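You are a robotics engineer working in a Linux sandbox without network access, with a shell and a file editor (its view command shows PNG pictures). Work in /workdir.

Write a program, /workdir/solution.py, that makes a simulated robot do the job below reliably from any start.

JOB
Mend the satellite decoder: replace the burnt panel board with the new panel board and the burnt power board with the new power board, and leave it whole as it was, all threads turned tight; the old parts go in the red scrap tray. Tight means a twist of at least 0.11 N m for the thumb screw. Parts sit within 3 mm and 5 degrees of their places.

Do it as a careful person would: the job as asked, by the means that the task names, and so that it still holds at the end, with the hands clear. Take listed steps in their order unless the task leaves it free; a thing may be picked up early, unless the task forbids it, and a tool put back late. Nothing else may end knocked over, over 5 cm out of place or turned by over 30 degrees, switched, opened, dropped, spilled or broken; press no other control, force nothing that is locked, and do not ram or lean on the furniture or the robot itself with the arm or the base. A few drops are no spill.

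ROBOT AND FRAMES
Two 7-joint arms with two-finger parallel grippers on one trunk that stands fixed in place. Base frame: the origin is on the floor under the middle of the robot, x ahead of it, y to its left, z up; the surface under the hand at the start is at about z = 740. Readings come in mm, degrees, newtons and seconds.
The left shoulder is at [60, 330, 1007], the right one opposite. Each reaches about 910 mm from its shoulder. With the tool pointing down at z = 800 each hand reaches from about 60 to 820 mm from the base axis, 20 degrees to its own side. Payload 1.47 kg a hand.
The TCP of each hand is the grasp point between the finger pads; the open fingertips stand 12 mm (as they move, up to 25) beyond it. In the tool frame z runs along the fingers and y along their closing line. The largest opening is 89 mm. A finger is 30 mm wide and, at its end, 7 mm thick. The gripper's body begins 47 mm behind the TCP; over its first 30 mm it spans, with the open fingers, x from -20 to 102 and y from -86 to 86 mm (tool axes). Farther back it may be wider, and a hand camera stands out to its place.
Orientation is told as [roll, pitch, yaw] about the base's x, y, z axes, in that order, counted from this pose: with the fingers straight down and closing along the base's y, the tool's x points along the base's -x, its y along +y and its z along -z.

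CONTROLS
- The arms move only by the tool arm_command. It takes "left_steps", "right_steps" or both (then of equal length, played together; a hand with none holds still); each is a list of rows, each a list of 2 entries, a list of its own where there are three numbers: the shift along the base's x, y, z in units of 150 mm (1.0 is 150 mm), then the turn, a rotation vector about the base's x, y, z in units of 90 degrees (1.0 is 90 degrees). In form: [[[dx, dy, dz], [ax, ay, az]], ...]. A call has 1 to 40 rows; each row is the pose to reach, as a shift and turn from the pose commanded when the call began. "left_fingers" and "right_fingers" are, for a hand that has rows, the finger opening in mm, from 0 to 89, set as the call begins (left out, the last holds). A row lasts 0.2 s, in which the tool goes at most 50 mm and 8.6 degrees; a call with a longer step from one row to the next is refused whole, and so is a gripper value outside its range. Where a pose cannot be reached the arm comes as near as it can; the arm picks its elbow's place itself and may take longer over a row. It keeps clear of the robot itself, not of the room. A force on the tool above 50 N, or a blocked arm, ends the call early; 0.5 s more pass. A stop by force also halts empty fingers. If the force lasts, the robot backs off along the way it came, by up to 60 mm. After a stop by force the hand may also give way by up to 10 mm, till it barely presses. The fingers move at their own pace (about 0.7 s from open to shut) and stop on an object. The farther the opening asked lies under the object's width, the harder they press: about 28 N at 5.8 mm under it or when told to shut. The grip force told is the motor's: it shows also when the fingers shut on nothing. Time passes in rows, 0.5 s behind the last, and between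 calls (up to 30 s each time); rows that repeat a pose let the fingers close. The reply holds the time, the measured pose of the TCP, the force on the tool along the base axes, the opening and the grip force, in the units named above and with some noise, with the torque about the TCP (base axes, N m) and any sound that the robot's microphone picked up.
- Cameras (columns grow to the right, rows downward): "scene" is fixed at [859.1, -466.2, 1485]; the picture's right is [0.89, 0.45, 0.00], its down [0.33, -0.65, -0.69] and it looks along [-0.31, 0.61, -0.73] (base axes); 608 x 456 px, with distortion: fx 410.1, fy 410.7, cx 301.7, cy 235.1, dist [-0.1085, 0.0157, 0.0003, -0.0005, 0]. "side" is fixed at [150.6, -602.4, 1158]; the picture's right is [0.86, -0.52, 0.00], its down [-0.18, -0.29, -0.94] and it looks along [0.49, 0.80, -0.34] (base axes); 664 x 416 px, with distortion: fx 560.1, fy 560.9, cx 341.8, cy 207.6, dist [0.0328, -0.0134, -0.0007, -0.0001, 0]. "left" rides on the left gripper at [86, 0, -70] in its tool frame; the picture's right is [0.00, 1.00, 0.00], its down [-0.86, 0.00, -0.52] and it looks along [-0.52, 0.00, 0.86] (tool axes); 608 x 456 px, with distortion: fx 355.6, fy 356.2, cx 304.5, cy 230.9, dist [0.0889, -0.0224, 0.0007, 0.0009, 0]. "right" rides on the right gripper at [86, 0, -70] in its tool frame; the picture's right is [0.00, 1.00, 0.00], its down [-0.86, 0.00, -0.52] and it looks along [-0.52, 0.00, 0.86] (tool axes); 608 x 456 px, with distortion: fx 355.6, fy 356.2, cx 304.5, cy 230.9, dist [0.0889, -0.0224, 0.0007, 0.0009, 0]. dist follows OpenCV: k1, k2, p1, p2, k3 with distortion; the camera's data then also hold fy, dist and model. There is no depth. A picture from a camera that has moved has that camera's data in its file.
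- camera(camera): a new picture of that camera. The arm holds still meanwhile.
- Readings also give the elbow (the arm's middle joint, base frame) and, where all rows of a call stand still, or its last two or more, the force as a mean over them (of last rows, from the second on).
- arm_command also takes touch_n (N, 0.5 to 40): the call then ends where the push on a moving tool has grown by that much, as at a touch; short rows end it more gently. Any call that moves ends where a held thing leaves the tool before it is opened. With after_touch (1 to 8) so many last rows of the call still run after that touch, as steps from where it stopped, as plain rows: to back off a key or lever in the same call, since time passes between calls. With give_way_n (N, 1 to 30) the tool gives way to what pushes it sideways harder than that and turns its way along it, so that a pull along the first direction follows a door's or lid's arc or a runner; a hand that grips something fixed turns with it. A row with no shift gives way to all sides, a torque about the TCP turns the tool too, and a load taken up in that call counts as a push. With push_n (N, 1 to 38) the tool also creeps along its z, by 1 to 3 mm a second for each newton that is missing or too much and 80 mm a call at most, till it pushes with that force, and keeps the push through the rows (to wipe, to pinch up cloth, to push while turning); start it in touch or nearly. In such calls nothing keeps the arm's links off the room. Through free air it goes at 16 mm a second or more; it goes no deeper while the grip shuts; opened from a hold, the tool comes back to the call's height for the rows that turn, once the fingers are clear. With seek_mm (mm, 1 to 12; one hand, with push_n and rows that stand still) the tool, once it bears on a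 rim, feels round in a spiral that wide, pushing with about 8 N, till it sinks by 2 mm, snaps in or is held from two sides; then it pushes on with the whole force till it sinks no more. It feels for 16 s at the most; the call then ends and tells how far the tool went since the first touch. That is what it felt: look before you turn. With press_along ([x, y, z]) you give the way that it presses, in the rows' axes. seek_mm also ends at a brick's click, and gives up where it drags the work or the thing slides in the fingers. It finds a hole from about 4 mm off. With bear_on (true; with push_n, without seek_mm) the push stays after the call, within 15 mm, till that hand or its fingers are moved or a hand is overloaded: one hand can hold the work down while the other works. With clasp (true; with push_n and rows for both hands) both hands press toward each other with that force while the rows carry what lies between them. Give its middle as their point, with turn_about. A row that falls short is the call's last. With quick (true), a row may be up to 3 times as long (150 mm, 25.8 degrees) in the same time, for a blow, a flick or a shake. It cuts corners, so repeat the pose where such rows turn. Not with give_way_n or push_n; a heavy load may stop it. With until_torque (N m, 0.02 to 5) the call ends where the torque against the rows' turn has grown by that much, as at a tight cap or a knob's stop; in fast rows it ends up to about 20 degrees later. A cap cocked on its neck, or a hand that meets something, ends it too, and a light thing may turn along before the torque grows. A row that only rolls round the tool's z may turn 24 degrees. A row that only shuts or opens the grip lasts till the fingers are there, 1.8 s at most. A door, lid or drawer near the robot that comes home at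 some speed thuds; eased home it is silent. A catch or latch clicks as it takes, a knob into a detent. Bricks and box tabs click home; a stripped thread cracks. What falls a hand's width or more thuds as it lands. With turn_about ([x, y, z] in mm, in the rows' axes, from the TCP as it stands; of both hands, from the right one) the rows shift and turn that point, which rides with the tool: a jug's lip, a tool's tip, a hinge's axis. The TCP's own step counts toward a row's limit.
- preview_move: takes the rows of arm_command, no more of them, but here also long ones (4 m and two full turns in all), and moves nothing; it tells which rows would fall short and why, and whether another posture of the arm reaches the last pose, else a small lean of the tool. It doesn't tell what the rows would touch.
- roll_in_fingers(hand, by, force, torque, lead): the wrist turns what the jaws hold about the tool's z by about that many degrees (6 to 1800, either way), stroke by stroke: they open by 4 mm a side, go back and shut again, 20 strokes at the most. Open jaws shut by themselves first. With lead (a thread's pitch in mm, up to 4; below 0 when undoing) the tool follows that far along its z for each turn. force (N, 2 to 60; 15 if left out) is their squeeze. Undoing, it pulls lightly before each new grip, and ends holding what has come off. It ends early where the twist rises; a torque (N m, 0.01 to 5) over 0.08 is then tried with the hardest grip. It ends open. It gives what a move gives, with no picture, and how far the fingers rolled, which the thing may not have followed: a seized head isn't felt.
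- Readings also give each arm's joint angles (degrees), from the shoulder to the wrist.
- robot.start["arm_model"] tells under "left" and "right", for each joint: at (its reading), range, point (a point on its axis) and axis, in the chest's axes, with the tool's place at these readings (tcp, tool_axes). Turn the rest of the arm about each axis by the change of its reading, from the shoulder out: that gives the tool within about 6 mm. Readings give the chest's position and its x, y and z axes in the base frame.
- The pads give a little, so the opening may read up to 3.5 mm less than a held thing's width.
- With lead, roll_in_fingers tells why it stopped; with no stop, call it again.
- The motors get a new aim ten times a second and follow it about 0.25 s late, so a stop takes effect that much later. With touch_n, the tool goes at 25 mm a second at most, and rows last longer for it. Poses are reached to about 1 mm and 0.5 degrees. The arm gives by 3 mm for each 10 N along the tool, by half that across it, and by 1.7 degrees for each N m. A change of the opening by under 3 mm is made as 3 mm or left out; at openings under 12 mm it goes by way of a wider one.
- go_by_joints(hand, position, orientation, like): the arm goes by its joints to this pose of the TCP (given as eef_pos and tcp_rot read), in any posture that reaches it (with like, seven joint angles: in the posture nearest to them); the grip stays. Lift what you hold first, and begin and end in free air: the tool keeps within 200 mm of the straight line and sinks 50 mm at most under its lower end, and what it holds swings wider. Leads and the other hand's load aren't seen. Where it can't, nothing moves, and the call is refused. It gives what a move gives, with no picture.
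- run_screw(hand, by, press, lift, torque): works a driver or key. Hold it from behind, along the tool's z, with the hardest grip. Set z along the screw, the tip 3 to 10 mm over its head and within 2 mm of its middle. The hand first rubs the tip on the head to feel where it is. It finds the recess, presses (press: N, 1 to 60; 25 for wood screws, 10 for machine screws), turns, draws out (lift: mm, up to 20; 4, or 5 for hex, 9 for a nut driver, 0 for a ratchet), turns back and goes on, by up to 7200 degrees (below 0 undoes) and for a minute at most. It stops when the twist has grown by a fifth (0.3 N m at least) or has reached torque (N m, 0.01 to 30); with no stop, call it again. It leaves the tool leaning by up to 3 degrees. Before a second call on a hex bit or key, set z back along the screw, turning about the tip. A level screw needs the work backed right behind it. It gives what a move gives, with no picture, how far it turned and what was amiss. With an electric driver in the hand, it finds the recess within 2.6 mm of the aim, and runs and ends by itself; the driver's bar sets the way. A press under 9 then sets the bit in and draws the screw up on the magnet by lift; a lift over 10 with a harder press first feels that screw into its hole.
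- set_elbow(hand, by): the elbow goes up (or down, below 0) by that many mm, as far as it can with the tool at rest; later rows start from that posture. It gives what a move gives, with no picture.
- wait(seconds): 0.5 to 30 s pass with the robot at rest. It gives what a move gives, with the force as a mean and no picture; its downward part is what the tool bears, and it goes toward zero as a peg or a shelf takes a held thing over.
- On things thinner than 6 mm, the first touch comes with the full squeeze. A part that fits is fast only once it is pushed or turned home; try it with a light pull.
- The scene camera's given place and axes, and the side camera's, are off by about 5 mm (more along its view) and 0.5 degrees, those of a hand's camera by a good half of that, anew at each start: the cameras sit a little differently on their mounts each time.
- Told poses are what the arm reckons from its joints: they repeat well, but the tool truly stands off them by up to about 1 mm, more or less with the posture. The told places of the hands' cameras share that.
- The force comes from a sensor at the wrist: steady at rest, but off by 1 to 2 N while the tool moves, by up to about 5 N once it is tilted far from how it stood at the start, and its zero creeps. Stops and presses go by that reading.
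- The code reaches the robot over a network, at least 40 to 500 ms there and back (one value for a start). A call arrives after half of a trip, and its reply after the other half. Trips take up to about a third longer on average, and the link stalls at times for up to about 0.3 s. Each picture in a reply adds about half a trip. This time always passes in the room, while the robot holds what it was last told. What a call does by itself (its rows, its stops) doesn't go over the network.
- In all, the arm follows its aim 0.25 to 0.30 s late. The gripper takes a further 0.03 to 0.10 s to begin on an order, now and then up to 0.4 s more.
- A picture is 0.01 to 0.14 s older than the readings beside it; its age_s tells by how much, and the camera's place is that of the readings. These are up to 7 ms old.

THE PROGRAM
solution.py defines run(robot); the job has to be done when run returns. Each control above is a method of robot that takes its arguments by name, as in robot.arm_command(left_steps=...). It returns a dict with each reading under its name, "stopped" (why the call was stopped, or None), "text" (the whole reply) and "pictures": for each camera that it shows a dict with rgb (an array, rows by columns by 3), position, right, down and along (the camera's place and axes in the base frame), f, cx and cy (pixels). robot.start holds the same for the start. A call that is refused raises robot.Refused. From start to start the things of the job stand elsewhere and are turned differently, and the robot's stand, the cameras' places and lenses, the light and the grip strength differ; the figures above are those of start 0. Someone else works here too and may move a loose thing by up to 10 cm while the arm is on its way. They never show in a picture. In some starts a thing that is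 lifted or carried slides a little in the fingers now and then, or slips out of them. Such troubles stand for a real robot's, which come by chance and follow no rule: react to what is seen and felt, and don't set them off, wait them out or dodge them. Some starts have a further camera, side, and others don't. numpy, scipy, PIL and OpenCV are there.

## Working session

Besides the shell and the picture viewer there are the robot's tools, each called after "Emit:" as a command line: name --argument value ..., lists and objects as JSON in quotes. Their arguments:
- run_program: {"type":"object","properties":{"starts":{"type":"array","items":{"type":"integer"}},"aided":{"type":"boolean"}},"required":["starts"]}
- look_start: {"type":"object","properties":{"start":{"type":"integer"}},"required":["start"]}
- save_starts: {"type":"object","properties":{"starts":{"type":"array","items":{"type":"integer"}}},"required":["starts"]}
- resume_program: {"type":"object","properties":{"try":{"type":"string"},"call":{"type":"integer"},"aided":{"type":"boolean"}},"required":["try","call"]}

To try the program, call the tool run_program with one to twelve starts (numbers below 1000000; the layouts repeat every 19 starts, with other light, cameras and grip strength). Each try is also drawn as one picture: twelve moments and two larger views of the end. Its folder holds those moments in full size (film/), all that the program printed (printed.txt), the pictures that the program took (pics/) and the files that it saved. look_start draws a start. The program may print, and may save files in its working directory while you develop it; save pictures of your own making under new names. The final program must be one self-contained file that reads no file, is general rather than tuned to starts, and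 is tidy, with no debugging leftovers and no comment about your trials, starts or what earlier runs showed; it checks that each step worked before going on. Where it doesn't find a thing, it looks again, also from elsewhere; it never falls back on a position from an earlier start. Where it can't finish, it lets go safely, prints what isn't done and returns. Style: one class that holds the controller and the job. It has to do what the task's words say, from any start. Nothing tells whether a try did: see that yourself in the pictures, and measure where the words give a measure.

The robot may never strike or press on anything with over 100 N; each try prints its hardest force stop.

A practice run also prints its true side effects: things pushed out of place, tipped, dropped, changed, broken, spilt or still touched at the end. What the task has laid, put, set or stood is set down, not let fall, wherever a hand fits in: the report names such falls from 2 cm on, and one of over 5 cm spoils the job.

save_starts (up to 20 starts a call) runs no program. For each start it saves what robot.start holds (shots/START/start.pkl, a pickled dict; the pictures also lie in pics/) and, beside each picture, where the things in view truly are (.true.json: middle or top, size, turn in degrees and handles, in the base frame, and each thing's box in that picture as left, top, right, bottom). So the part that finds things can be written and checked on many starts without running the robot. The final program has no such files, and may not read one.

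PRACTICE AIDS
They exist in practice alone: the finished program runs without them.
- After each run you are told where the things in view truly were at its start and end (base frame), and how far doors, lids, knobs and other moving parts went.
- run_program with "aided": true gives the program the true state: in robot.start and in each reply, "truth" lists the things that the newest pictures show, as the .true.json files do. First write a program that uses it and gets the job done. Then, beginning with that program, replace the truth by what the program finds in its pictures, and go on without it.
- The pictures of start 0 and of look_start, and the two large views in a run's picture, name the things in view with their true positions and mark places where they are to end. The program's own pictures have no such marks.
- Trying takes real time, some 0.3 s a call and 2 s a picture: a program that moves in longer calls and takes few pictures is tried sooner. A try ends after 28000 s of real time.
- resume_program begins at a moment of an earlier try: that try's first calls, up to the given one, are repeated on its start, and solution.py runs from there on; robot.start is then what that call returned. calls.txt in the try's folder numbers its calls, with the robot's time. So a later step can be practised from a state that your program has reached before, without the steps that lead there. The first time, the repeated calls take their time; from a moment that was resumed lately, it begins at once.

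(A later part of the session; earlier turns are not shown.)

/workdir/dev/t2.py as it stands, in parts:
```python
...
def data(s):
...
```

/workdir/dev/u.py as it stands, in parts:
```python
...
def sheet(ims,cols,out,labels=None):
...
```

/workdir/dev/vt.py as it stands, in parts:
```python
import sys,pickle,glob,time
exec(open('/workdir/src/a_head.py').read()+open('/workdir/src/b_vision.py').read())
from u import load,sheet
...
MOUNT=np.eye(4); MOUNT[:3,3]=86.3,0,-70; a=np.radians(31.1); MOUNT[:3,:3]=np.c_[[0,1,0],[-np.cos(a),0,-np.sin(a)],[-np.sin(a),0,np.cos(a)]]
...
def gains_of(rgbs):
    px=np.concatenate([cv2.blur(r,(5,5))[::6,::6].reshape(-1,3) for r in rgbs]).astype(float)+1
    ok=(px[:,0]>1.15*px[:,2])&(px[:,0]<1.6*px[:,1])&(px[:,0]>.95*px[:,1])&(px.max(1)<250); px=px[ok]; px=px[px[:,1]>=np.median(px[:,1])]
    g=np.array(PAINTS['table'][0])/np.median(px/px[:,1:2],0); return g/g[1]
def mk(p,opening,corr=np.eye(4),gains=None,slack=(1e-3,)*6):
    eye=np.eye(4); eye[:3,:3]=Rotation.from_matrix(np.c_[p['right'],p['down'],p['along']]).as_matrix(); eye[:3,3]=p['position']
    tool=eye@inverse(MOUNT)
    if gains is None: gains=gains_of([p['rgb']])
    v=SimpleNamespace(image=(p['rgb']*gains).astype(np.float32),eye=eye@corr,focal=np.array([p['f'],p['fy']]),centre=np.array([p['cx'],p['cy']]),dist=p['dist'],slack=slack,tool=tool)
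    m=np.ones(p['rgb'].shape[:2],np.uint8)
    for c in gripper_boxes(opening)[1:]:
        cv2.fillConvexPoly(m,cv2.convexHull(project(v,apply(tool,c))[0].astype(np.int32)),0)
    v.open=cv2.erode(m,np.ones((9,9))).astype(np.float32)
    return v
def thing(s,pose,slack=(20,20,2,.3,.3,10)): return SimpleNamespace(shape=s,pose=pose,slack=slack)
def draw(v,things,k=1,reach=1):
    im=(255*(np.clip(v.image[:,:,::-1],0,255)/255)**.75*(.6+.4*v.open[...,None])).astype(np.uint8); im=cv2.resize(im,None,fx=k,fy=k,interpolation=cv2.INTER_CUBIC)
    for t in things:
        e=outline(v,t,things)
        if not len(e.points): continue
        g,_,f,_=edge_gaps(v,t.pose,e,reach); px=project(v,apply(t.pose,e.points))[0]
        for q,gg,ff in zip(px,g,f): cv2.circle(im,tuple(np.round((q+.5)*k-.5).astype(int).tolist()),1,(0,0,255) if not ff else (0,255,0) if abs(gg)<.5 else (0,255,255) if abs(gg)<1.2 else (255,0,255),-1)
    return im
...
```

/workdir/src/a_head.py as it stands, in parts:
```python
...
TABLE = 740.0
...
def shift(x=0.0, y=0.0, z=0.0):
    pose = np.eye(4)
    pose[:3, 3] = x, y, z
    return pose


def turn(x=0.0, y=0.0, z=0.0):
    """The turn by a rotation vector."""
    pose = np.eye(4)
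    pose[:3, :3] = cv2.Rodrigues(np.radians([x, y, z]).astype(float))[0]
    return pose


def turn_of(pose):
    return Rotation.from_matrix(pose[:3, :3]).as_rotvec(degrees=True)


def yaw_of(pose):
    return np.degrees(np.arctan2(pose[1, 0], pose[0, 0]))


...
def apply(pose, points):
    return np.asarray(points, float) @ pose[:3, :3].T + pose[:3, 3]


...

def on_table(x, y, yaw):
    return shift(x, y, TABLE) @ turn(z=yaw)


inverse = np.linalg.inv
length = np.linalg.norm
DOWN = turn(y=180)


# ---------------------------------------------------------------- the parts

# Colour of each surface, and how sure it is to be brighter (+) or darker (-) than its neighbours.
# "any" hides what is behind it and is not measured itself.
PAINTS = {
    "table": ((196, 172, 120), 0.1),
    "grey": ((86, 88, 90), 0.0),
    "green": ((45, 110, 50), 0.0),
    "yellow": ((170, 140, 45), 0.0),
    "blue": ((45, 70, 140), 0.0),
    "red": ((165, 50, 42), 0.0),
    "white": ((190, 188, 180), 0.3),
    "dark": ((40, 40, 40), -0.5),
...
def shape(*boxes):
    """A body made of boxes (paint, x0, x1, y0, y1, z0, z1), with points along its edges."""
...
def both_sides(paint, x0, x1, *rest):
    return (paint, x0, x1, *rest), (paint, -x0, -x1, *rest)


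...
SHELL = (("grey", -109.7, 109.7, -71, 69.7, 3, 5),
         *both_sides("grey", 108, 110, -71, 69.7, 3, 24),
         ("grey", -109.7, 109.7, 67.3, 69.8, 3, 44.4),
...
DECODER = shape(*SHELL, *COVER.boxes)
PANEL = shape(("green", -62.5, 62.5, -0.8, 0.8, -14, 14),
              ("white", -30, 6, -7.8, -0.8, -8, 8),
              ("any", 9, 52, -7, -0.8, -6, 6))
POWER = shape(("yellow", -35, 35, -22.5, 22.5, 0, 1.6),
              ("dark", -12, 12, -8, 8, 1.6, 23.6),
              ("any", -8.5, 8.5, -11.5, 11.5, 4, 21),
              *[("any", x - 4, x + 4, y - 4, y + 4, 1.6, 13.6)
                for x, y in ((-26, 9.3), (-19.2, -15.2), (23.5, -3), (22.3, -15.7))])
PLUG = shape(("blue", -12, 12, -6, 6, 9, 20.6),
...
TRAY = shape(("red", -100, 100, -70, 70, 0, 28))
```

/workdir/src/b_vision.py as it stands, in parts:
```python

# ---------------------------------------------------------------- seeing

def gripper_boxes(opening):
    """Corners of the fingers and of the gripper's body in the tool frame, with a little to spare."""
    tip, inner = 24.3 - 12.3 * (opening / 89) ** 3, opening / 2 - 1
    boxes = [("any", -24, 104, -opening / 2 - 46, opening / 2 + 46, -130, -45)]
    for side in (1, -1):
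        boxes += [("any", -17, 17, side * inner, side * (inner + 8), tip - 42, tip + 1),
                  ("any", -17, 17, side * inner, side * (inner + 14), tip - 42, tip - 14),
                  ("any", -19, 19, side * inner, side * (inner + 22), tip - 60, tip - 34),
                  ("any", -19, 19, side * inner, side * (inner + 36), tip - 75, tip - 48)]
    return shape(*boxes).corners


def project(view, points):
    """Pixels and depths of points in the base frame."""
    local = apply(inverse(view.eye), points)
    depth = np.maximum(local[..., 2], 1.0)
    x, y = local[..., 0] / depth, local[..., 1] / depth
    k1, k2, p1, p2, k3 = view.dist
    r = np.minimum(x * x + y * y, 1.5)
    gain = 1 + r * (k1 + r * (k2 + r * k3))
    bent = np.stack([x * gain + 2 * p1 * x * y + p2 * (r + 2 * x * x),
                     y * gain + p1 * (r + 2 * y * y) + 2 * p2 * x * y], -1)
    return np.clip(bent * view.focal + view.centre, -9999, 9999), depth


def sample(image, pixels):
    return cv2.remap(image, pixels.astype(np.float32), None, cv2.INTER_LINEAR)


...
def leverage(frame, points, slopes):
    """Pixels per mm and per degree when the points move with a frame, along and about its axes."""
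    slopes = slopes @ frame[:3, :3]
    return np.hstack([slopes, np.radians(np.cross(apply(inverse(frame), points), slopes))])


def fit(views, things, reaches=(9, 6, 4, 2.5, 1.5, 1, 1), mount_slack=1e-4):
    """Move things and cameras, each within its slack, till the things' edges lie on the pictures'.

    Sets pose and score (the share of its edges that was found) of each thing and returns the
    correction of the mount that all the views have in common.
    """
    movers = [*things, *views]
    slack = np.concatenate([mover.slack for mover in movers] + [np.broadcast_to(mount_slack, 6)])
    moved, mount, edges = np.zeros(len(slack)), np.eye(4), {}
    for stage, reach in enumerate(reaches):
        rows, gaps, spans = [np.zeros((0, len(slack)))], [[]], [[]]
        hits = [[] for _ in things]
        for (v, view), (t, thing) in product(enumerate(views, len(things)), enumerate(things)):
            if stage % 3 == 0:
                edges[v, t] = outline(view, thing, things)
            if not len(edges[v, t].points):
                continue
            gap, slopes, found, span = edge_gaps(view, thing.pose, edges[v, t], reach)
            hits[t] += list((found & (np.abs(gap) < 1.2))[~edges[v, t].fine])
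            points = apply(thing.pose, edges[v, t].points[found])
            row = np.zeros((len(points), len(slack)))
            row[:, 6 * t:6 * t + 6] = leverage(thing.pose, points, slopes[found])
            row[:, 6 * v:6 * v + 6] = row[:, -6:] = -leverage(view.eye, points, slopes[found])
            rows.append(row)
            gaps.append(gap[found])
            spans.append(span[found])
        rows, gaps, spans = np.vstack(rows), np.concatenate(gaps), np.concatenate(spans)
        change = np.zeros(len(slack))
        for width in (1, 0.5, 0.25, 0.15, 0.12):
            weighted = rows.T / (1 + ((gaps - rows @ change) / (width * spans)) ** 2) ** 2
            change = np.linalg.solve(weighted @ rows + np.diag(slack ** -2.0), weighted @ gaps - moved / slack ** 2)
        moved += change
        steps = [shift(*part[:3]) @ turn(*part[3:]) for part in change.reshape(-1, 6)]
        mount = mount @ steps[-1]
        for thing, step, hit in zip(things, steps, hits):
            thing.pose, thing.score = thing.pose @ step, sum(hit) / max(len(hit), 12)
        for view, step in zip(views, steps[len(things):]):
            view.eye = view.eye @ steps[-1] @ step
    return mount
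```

```bash
cd /workdir && cp -r src /tmp/src_old && python - <<'E'
s=open('src/a_head.py').read()
s=s.replace('''    "white": ((190''','''    "brown": ((75, 58, 45), -0.4),
    "white": ((190''')
s=s.replace('''def on_table(x, y, yaw):
    return shift(x, y, TABLE) @ turn(z=yaw)
''','''def on_table(x, y, yaw):
    return shift(x, y, TABLE) @ turn(z=yaw)


def axes_of(pose):
    return shift(*-pose[:3, 3]) @ pose


def at_least(height, pose):
    return shift(z=max(height - pose[2, 3], 0)) @ pose


def close(a, b, distance, angle):
    return length(a[:3, 3] - b[:3, 3]) < distance and length(turn_of(inverse(a) @ b)) < angle
''')
s=s.replace('''*both_sides("grey", 108, 110, -71, 69.7, 3, 24),''','''*both_sides("grey", 108, 110, -71, 69.7, 3, 24),''')
s=s.replace('''("dark", -12, 12, -8, 8, 1.6, 23.6)''','''("dark", -11.7, 11.9, -7.7, 7.7, 1.6, 23.6)''')
s+='''SCREWS = ((-98, 59), (98, 59))
SCREW_TOP = 61


def repainted(body, paint, place=(0, 0, 0)):
    """The boxes of a body in one paint, moved to a place."""
    return [(paint, *np.add(box[1:], np.repeat(place, 2))) for box in body.boxes]


def part(name, body, grip=np.eye(4), width=0.0, opening=89, seat=(0, 0, 0), rests=(), marks=(), mark_size=1):
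    """A thing of the job.

    grip: the tool's pose, in the part's frame, that holds it across this width from this opening.
    seat: its place in the decoder. rests: the ways it can lie on the table, besides upright.
    marks: spots of strong contrast that tell its two ends apart.
    """
    return SimpleNamespace(name=name, shape=body, paint=body.boxes[0][0], grips=[grip, grip @ turn(z=180)],
                           width=width, opening=opening, seat=shift(*seat), rests=[np.eye(4), *rests],
                           marks=np.reshape(marks, (-1, 3)), mark_size=mark_size,
                           pose=None, sure=False, in_hand=None)


def panel_board(name, paint):
    pads = ((5.1, -6.2), (55.2, -1.4), (46.5, -1.3), (40, -8), (35.4, 7.3), (35.8, -7.4), (-5.8, -1.5), (-39.5, 3.7))
    return part(name, shape(repainted(PANEL, paint)[0], *PANEL.boxes[1:]), shift(z=33.5) @ DOWN, 2.6, 13,
                (0, -46, 25), (turn(x=90), turn(x=-90)), [(x, 0.8, z) for x, z in pads], 2)


def power_board(name, paint):
    return part(name, shape(repainted(POWER, paint)[0], *POWER.boxes[1:]), shift(z=40) @ turn(z=90) @ DOWN, 24, 36,
                (-55, 18, 14), (), [(*place, 13.6) for place in CAPACITORS], 3.5)


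def covered(name, body):
    return part(name, body, shift(z=73) @ DOWN, 40, 64, marks=[(*place, SCREW_TOP) for place in SCREWS], mark_size=9)


def corners_of(item, pose):
    return apply(pose, item.shape.corners.reshape(-1, 3))


def middle_of(item, pose):
    corners = corners_of(item, pose)
    return (corners.min(0) + corners.max(0)) / 2


def floating(item, pose, height):
    """The pose, moved up or down till the item's lowest point is that high over the table."""
    return shift(z=TABLE + height - corners_of(item, pose)[:, 2].min()) @ pose
'''
s=s.replace('''POWER = shape(''','''CAPACITORS = ((-26, 9.3), (-19.2, -15.2), (23.5, -3), (22.3, -15.7))
POWER = shape(''').replace('''1.6, 13.6)
                for x, y in ((-26, 9.3), (-19.2, -15.2), (23.5, -3), (22.3, -15.7))])''','''1.6, 13.6) for x, y in CAPACITORS])''')
open('src/a_head.py','w').write(s)

s=open('src/b_vision.py').read()
s=s.replace('''# ---------------------------------------------------------------- seeing
''','''# ---------------------------------------------------------------- measuring

# How far a fit may shift and turn a thing, along and about three axes.
FIXED = (1e-4,) * 6
FLAT = (20, 20, 0.03, 0.02, 0.02, 10)
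LOOSE = (20, 20, 3, 2, 2, 10)
PINCHED = (5, 0.4, 5, 0.5, 5, 0.5)
OTHER_ARM = (1, 1, 1, 0.1, 0.1, 0.1)
MOUNTED = (5, 5, 5, 0.4, 0.4, 0.4)
CAMERA = shift(86.3, 0, -70) @ turn(y=-31.1) @ turn(z=90)


def sight(point, distance, yaw, lean=0.0):
    """The pose of a tool whose camera sees a point from this distance, clear of the fingers."""
    return shift(*point) @ turn(z=yaw) @ turn(y=-lean) @ DOWN @ shift(*-apply(CAMERA, (0, -distance / 6, distance)))

''')
s=s.replace('''def project(view''','''def white_balance(rgb):
    """Gains that take a camera's colour cast away, from a picture that shows mostly the table."""
    pixels = cv2.blur(rgb, (5, 5))[::6, ::6].reshape(-1, 3) + 1.0
    red, green, blue = pixels.T
    pixels = pixels[(red > 1.15 * blue) & (red > 0.95 * green) & (red < 1.6 * green) & (pixels.max(1) < 250)]
    pixels = pixels[pixels[:, 1] >= np.median(pixels[:, 1])]
    gains = PAINTS["table"][0] / np.median(pixels / pixels[:, 1:2], 0)
    return gains / gains[1]


def view_of(picture, gains, mount, opening):
    eye = shift(*picture["position"])
    eye[:3, :3] = Rotation.from_matrix(np.c_[picture["right"], picture["down"], picture["along"]]).as_matrix()
    view = SimpleNamespace(image=(picture["rgb"] * gains).astype(np.float32), eye=eye @ mount, slack=FIXED,
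                           focal=np.array([picture["f"], picture.get("fy", picture["f"])]),
                           centre=np.array([picture["cx"], picture["cy"]]), dist=picture.get("dist", np.zeros(5)))
    clear = np.ones(view.image.shape[:2], np.uint8)
    for corners in gripper_boxes(opening):
        pixels = project(view, apply(eye @ inverse(CAMERA), corners))[0]
        cv2.fillConvexPoly(clear, cv2.convexHull(pixels.astype(np.int32)), 0)
    view.open = cv2.erode(clear, np.ones((9, 9))).astype(np.float32)
    return view


def project(view''')
s=s.replace('''"""Corners of the fingers and of the gripper's body in the tool frame, with a little to spare."""''','''"""Corners of the fingers in the tool frame, with a little to spare."""''')
s=s.replace('''    boxes = [("any", -24, 104, -opening / 2 - 46, opening / 2 + 46, -130, -45)]
''','''    boxes = [("any", -24, 104, -inner - 46, inner + 46, -130, -45)]
''').replace('''    return shape(*boxes).corners''','''    return shape(*boxes)''').replace('def gripper_boxes','def gripper').replace('gripper_boxes(opening)','gripper(opening).corners[1:]').replace('"""Corners of the fingers in the tool frame, with a little to spare."""','''"""The gripper's body and its fingers in the tool frame, with a little to spare."""''')
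s=s.replace('''def fit(views, things, reaches=(9, 6, 4, 2.5, 1.5, 1, 1), mount_slack=1e-4):''','''def model(body, pose, slack=FIXED, axes=np.eye(4)):
    return SimpleNamespace(shape=body, pose=pose, slack=slack, axes=axes_of(axes), score=0.0)


def fit(views, things, reaches=(14, 9, 6, 4, 2.5, 1.5, 1, 1), mount_slack=FIXED):''')
s=s.replace('''        hits = [[] for _ in things]
''','''        hits = [[] for _ in things]
        frames = [shift(*thing.pose[:3, 3]) @ thing.axes for thing in things]
''').replace("leverage(thing.pose, points","leverage(frames[t], points").replace('''        for thing, step, hit in zip(things, steps, hits):
            thing.pose, thing.score = thing.pose @ step, sum(hit) / max(len(hit), 12)''','''        for thing, frame, step, hit in zip(things, frames, steps, hits):
            thing.pose = frame @ step @ inverse(frame) @ thing.pose
            thing.score = sum(hit) / max(len(hit), 12)''')
s+='''

# ---------------------------------------------------------------- finding

CELL = 3
CELLS = np.mgrid[150:880:CELL, -540:690:CELL].transpose(1, 2, 0).astype(float)


def painted(view, paint):
    """Where a view shows this paint."""
    red, green, blue = np.moveaxis(cv2.GaussianBlur(view.image, (0, 0), 1) + 2, 2, 0)
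    warm, cool, light = np.log(red / green), np.log(blue / green), green / np.percentile(green, 80)
    return {"table": (np.abs(warm - 0.13) < 0.065) & (np.abs(cool + 0.37) < 0.11) & (light > 0.3),
            "grey": (np.abs(warm) < 0.1) & (np.abs(cool + 0.04) < 0.14) & (light < 1.1),
            "green": (warm < -0.25) & (cool < -0.25),
            "yellow": (np.abs(warm - 0.12) < 0.12) & (cool < -0.52),
            "blue": cool > 0.2,
            "red": warm > 0.55,
            "brown": (np.abs(warm - 0.2) < 0.2) & (cool < 0.05) & (light < 0.55)}[paint].astype(np.float32)


def plan(views, paint, height):
    """A map of the table at a height: 1 where the views show the paint, -1 where not, 0 where unseen."""
    votes, seen = 0, 0
    for view in views:
        pixels = project(view, np.insert(CELLS, 2, TABLE + height, 2))[0]
        votes += sample(view.open * (2 * painted(view, paint) - 1), pixels)
        seen += sample(view.open, pixels)
    return votes / np.maximum(seen, 1)


def area(body, pose, margin=0.0, cells=CELLS):
    """The cells of a map that lie under a body or within a margin of it."""
    corners = (apply(pose, body.corners.reshape(-1, 3))[:, :2] - cells[0, 0]) / CELL
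    mask = np.zeros(cells.shape[:2], np.uint8)
    hull = cv2.convexHull(np.round(corners[:, ::-1]).astype(np.int32))
    cv2.polylines(cv2.fillConvexPoly(mask, hull, 1), [hull], True, 1, max(round(2 * margin / CELL), 1))
    return mask > 0


def mean_under(values, body, pose, inner=None, outer=0.0):
    """For a body put at each cell of a map, the map's mean under it, or between two margins round it."""
    reach = CELL * int((length(body.corners, axis=2).max() + length(pose[:2, 3]) + outer) / CELL + 1)
    cells = np.mgrid[-reach:reach + 1:CELL, -reach:reach + 1:CELL].transpose(1, 2, 0)
    stencil = area(body, pose, outer, cells)
    if inner is not None:
        stencil &= ~area(body, pose, inner, cells)
    return cv2.filter2D(values.astype(np.float32), -1, stencil / stencil.sum(), borderType=cv2.BORDER_REPLICATE)


def candidates(views, item, elsewhere):
    """Poses at which a patch of the item's paint and size lies, the likeliest first."""
    found = []
    for rest in item.rests:
        middle = middle_of(item, rest)
        rest = floating(item, shift(*-middle) @ rest, 0)
        paint = np.where(elsewhere, -0.5, plan(views, item.paint, middle_of(item, rest)[2] - TABLE))
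        poses = [turn(z=yaw) @ rest for yaw in range(0, 180, 6)]
        matches = np.array([mean_under(paint, item.shape, pose) - mean_under(paint, item.shape, pose, 3, 18)
                            for pose in poses])
        best = matches.max(0)
        for _ in range(3):
            cell = np.unravel_index(best.argmax(), best.shape)
            if best[cell] > 0.5:
                found.append((best[cell], shift(*CELLS[cell]) @ poses[matches.argmax(0)[cell]]))
            best[length(CELLS - CELLS[cell], axis=2) < 90] = 0
    return [pose for _, pose in sorted(found, key=lambda match: -match[0])]


def speckle(view, item, pose):
    """How much contrast the view shows at an item's marks."""
    patch = np.array(list(product(np.linspace(-1, 1, 7), repeat=2))) * item.mark_size @ view.eye[:3, :2].T
    values = [0.0]
    for mark in apply(pose, item.marks):
        pixels = project(view, mark + patch)[0][None]
        if sample(view.open, pixels).min() > 0.99:
            values.append(np.log(sample(view.image, pixels)[0] + 5).std(0).max())
    return np.mean(values)


def recognise(view, item, poses, others):
    """The model that fits the view best, of those that start from these poses, either way round."""
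    things = []
    for pose, yaw in product(poses, (0, 180)):
        middle = shift(*middle_of(item, pose))
        flat = model(item.shape, middle @ turn(z=yaw) @ inverse(middle) @ pose, FLAT)
        fit([view], [flat, *others])
        loose = model(item.shape, flat.pose, LOOSE)
        fit([view], [loose, *others], (6, 4, 2.5, 1.5, 1, 1))
        things.append(flat if close(flat.pose, loose.pose, 2.5, 2.5) or loose.score < flat.score + 0.05 else loose)
    return max(things, key=lambda thing: thing.score + 2 * speckle(view, item, thing.pose), default=None)
'''
open('src/b_vision.py','w').write(s)
E
mv src/b_arm.py src/c_arm.py
cd dev && python - <<'E'
s=open('vt.py').read()
a=s.index('def mk('); b=s.index('def draw(')
s=s[:a]+'''def mk(p,opening,corr=np.eye(4),gains=None,slack=FIXED):
    v=view_of(p,gains_of([p['rgb']]) if gains is None else gains,corr,opening); v.slack=slack; v.tool=v.eye@inverse(corr)@inverse(CAMERA); return v
def thing(s,pose,slack=(20,20,2,.3,.3,10)): return model(s,pose,slack,pose)
'''+s[b:]
s=s.replace("open('/workdir/src/b_vision.py').read())","open('/workdir/src/b_vision.py').read()+open('/workdir/src/c_arm.py').read())")
open('vt.py','w').write(s)
E
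sed -i '/b_arm/d' t5.py
cat > t7.py <<'E'
from t2 import *
print(np.abs(MOUNT-CAMERA).max())
none=np.zeros(CELLS.shape[:2],bool); ims=[]
for s in range(19):
    V,T=data(s); S=[V[k] for k in ('s0','s1','s2','s3')]; out=f'{s:2d}'; t0=time.time()
    for n,k,item in (('dec','dec',covered('d',DECODER)),('pa','np',panel_board('p','green')),('pw','nw',power_board('w','yellow')),('tr','s2',part('t',TRAY))):
        c=candidates(S,item,none); d=c[0][:2,3]-T[n].pose[:2,3]; out+=f' | {len(c)} {length(d):3.0f} {(yaw_of(c[0])-yaw_of(T[n].pose)+90)%180-90:3.0f}'
        if k in V:
            c=candidates([V[k]],item,none); b=recognise(V[k],item,c[:4],[]); d=b.pose@inverse(T[n].pose)
            m=shift(*middle_of(item,b.pose))
            out+=f' > {length((b.pose-T[n].pose)[:3,3]):3.0f} {length(turn_of(d)):3.0f} {b.score:.2f} {speckle(V[k],item,b.pose):.2f} {speckle(V[k],item,m@turn(z=180)@inverse(m)@b.pose):.2f}'
        else: out+=' '*25
    print(out,f'{time.time()-t0:.1f}s')
    ims.append(((plan(S,'table',0)+1)*127).astype(np.uint8))
sheet(ims,4,'a')
E
python t7.py
```

```text
6.123233995736766e-17
 0 | 3   2   2                          | 9   0  -2 >   4   1 0.99 0.25 0.04 | 2   2   8 >   1 180 0.82 0.25 0.27 | 3   2   0 >   6 180 0.84 0.00 0.00 4.9s
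 1 | 3   3   0 >   4   0 1.00 0.30 0.13 | 9   2   2 >   2   0 0.99 0.26 0.04 | 2   2  -3 >   3   1 0.81 0.29 0.18 | 3   2   0 >   4 179 0.79 0.00 0.00 6.7s
 2 | 3   4   0 >   4   0 0.94 0.29 0.18 | 9   6  -2 >   5   0 0.84 0.23 0.03 | 2   8   1 >   8   1 0.88 0.25 0.17 | 3   4   0 >   7 180 0.76 0.00 0.00 6.7s
 3 | 3   1   2 >   2   0 0.63 0.23 0.20 | 9   4  -3 >   3   1 0.97 0.27 0.05 | 2   3   2 >   4   2 0.80 0.32 0.24 | 3   2   0 >   6 180 0.72 0.00 0.00 6.7s
 4 | 3   4  -3 >   5   0 0.99 0.31 0.19 | 9   1  -2 >   5   1 0.99 0.26 0.04 | 2   4  -6 >   2   0 0.95 0.29 0.18 | 3   3   0 >   5 180 0.73 0.00 0.00 6.9s
 5 | 3   4   3 >   2   0 1.00 0.27 0.20 | 9   5   3 >   4   0 0.99 0.20 0.03 | 2   8   5 >   3   0 0.85 0.27 0.19 | 3   4   0 >   6 180 0.75 0.00 0.00 6.9s
 6 | 3   5  -1 >   6   1 0.97 0.29 0.12 | 9   3   3 >   3   0 0.99 0.23 0.05 | 2   1  10 >   3   0 0.86 0.32 0.19 | 3   4   0 >   8 180 0.75 0.00 0.00 6.9s
 7 | 3   3   4 >   8   0 1.00 0.29 0.12 | 9  11  -2 >   8   0 0.94 0.26 0.05 | 2   8  -1 >  11   1 0.82 0.30 0.20 | 3   8   0 >   5 179 0.70 0.00 0.00 6.6s
 8 | 3   8  -2                          | 9   4   4 >   4   1 0.99 0.28 0.04 | 2   4   7 >   2   0 0.84 0.28 0.28 | 3   1   0 >   9 180 0.67 0.00 0.00 5.0s
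 9 | 3   5  -2 >   6   1 0.99 0.27 0.12 | 9   1  -5 >   1   1 0.79 0.24 0.03 | 2   6   4 >   4   1 0.70 0.27 0.19 | 3   2   0 >   8 180 0.65 0.00 0.00 7.1s
10 | 3   1   1 >   2   0 0.70 0.28 0.15 | 9   3   6 >   2   0 1.00 0.26 0.04 | 2   8   0 >   3   1 0.75 0.31 0.19 | 3   7   0 >   7 180 0.71 0.00 0.00 6.9s
11 | 3   3   3 >   7   0 0.99 0.31 0.17 | 9   5   3 >   7   0 0.83 0.28 0.05 | 2   6  -6 >   9   0 0.88 0.33 0.25 | 3  10   0 >  10 179 0.82 0.00 0.00 6.7s
12 | 3   3   3                          | 9   2   4 >   1   1 0.83 0.27 0.03 | 2   4   7 >   5   1 0.72 0.30 0.22 | 3   8   0 >   3 180 0.63 0.00 0.00 4.9s
13 | 3   4   3 >   5   1 1.00 0.27 0.19 | 9   3   1 >   5   0 0.87 0.26 0.05 | 2   6   1 >   7   2 0.80 0.29 0.18 | 3   1   0 >   9 180 0.75 0.00 0.00 6.3s
14 | 3   3   4 >   6   0 1.00 0.28 0.08 | 9   2  -4 >   2   0 0.80 0.27 0.04 | 2   6   1 >   1 179 0.84 0.28 0.29 | 3   8   0 >   5 179 0.73 0.00 0.00 6.3s
15 | 3   6   1 >   4   1 1.00 0.32 0.08 | 9   3  -4 >   4   0 0.96 0.25 0.05 | 2   5  -5 >   4   0 0.84 0.39 0.21 | 3   2   0 >   7 180 0.77 0.00 0.00 6.3s
16 | 3   4   3 >   5   0 0.99 0.32 0.11 | 9   3   1 >   7   1 1.00 0.29 0.06 | 2   6   1 >   7   1 0.89 0.31 0.23 | 3   4   0 >   7 180 0.74 0.00 0.00 6.6s
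17 | 3   4  -1 >   2   0 1.00 0.29 0.15 | 9   2   1 >   3   1 0.94 0.27 0.03 | 2  11   2 >   4   1 0.88 0.31 0.19 | 2   3   0 >   5 180 0.59 0.00 0.00 6.3s
18 | 3   3  -3 >   4   0 0.36 0.27 0.19 | 9   1  -2 >   2   0 1.00 0.26 0.04 | 2   3   5 >   3   2 0.89 0.28 0.21 | 3   3   0 >   4 180 0.65 0.00 0.00 6.5s
```

View /workdir/v/a.png

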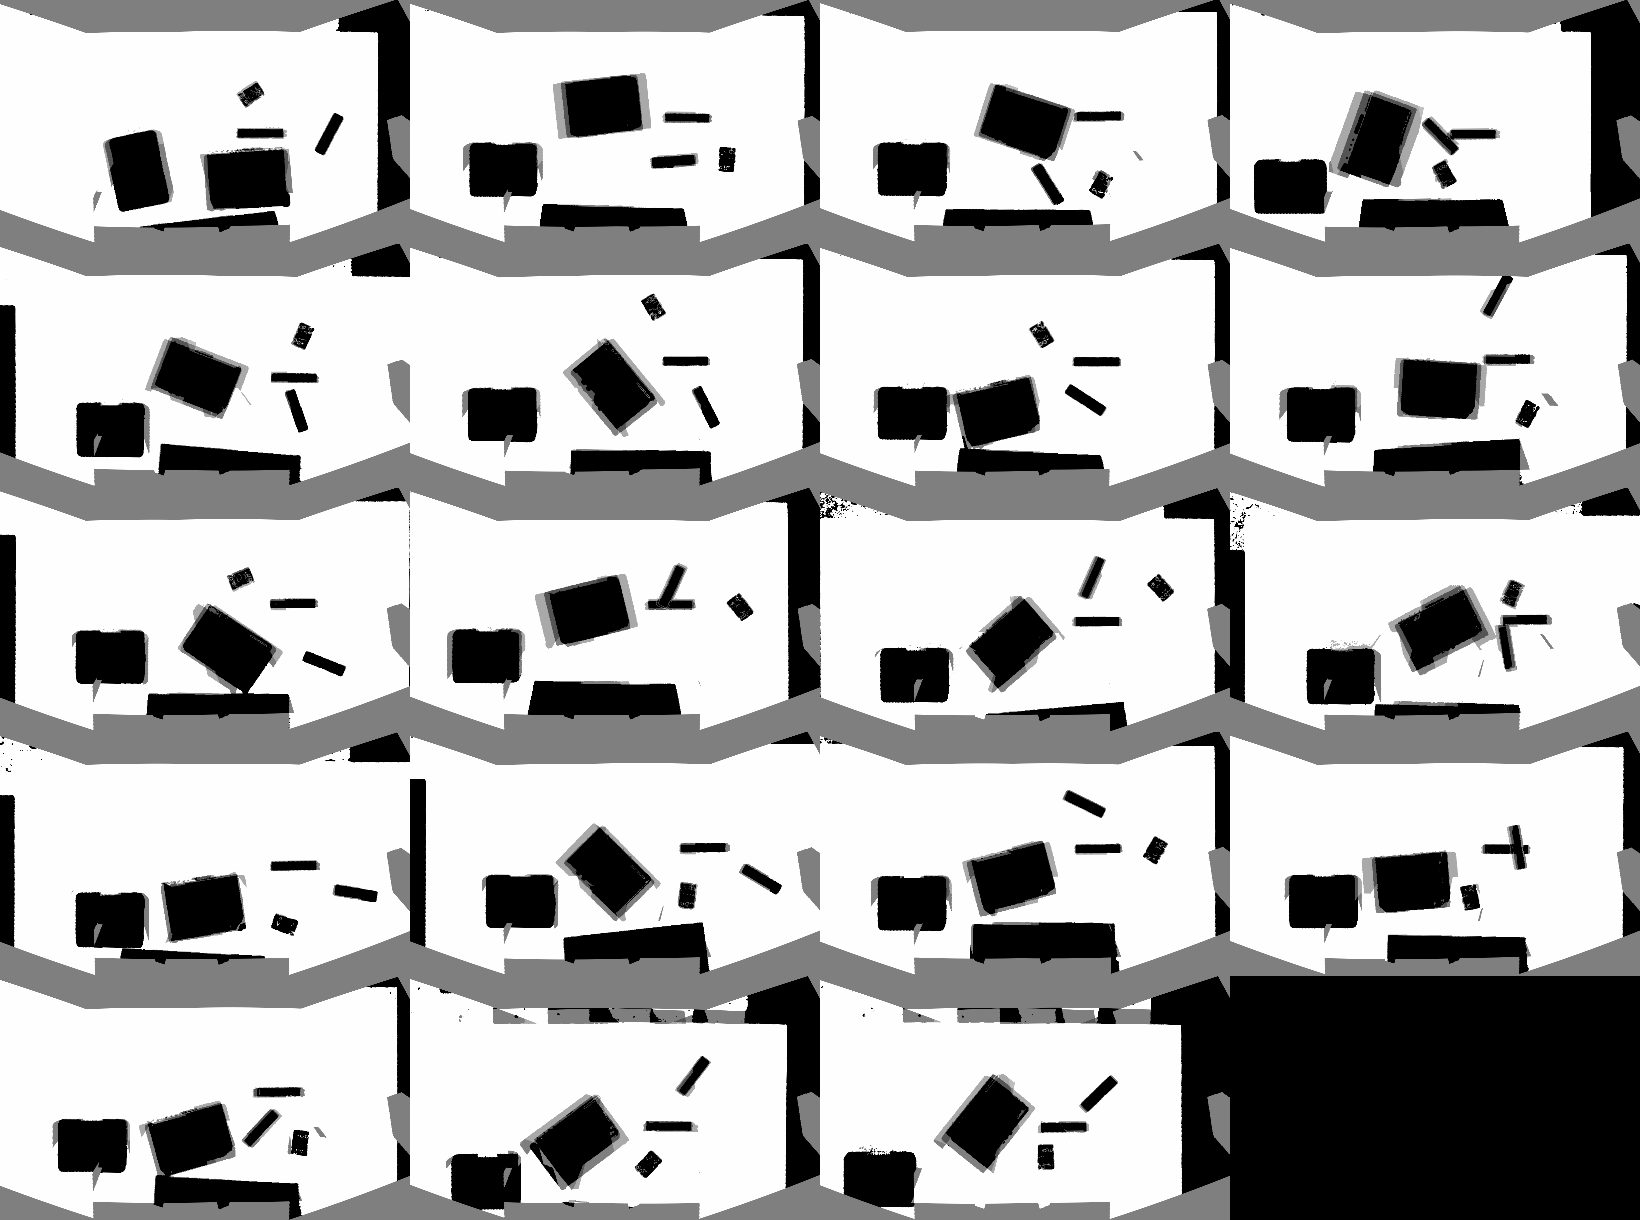

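```bash
cd /workdir && python - <<'E'
s=open('src/a_head.py').read()
s=s.replace("[(*place, 13.6) for place in CAPACITORS], 3.5)","[(-19.2, -15.2, 4), (-19.2, -15.2, 9), (-26, -7.3, 3)], 3.5)")
s=s.replace("marks=[(*place, SCREW_TOP) for place in SCREWS], mark_size=9)","marks=[(-94, 55, 50), (94, 55, 50)], mark_size=7)")
open('src/a_head.py','w').write(s)
s=open('src/b_vision.py').read()
a=s.index("        flat = model(item.shape, middle")
s=s[:a]+'''        pose = middle @ turn(z=yaw) @ inverse(middle) @ pose
        loose = model(item.shape, pose, LOOSE)
        fit([view], [loose, *others])
        level = shift(*loose.pose[:2, 3], pose[2, 3]) @ turn(z=yaw_of(loose.pose @ inverse(pose))) @ axes_of(pose)
        flat = model(item.shape, level, FLAT)
        fit([view], [flat, *others], (4, 2.5, 1.5, 1, 1))
        things.append(flat if flat.score > loose.score - 0.08 else loose)
    return max(things, key=lambda thing: thing.score + 2 * speckle(view, item, thing.pose), default=None)
'''
open('src/b_vision.py','w').write(s)
E
cd dev; python t7.py | cut -c1-112
```

```text
6.123233995736766e-17
 0 | 3   2   2                          | 9   0  -2 >   4   1 0.99 0.25 0.04 | 2   2   8 >   1   0 0.80 0.36 0.1
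 1 | 3   3   0 >   4   0 1.00 0.20 0.03 | 9   2   2 >   2   0 0.99 0.25 0.04 | 2   2  -3 >   3   1 0.81 0.30 0.1
 2 | 3   4   0 >   4   0 0.95 0.22 0.03 | 9   6  -2 >   6   0 0.99 0.23 0.03 | 2   8   1 >   8   1 0.87 0.27 0.1
 3 | 3   1   2 >   3   1 1.00 0.21 0.03 | 9   4  -3 >   3   1 0.97 0.27 0.05 | 2   3   2 >   4   2 0.80 0.44 0.1
 4 | 3   4  -3 >   5   0 0.99 0.23 0.03 | 9   1  -2 >   5   1 0.99 0.26 0.04 | 2   4  -6 >   2   0 0.95 0.33 0.1
 5 | 3   4   3 >   2   0 1.00 0.23 0.03 | 9   5   3 >   4   0 0.99 0.20 0.03 | 2   8   5 >   3   0 0.85 0.36 0.1
 6 | 3   5  -1 >   6   1 0.97 0.22 0.03 | 9   3   3 >   3   0 0.99 0.24 0.04 | 2   1  10 >   3   0 0.86 0.38 0.1
 7 | 3   3   4 >   8   0 1.00 0.21 0.03 | 9  11  -2 >   8   0 0.94 0.26 0.05 | 2   8  -1 >  11   1 0.82 0.31 0.1
 8 | 3   8  -2                          | 9   4   4 >   2   0 0.93 0.28 0.05 | 2   4   7 >   2   0 0.84 0.40 0.1
 9 | 3   5  -2 >   6   1 0.99 0.20 0.02 | 9   1  -5 >   1   1 0.93 0.23 0.04 | 2   6   4 >   3   1 0.70 0.29 0.1
10 | 3   1   1 >   3   1 1.00 0.21 0.03 | 9   3   6 >   2   0 1.00 0.26 0.04 | 2   8   0 >   4   1 0.89 0.34 0.1
11 | 3   3   3 >   7   0 0.99 0.22 0.03 | 9   5   3 >   7   0 0.93 0.28 0.05 | 2   6  -6 >   9   0 0.89 0.40 0.1
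12 | 3   3   3                          | 9   2   4 >   2   1 0.99 0.26 0.03 | 2   4   7 >   5   1 0.72 0.38 0.1
13 | 3   4   3 >   5   1 1.00 0.23 0.04 | 9   3   1 >   5   1 0.99 0.26 0.04 | 2   6   1 >   7   2 0.79 0.32 0.1
14 | 3   3   4 >   6   0 1.00 0.21 0.02 | 9   2  -4 >   3   1 0.93 0.26 0.05 | 2   6   1 >   1   1 0.78 0.38 0.1
15 | 3   6   1 >   4   1 1.00 0.21 0.02 | 9   3  -4 >   4   0 0.96 0.25 0.05 | 2   5  -5 >   4   0 0.85 0.39 0.1
16 | 3   4   3 >   5   0 0.99 0.22 0.02 | 9   3   1 >   7   1 1.00 0.29 0.06 | 2   6   1 >   7   1 0.89 0.39 0.1
17 | 3   4  -1 >   2   0 1.00 0.21 0.03 | 9   2   1 >   3   1 0.94 0.27 0.03 | 2  11   2 >   4   1 0.89 0.35 0.1
18 | 3   3  -3 >   3   1 0.97 0.23 0.04 | 9   1  -2 >   2   0 1.00 0.26 0.04 | 2   3   5 >   3   2 0.88 0.45 0.1
```

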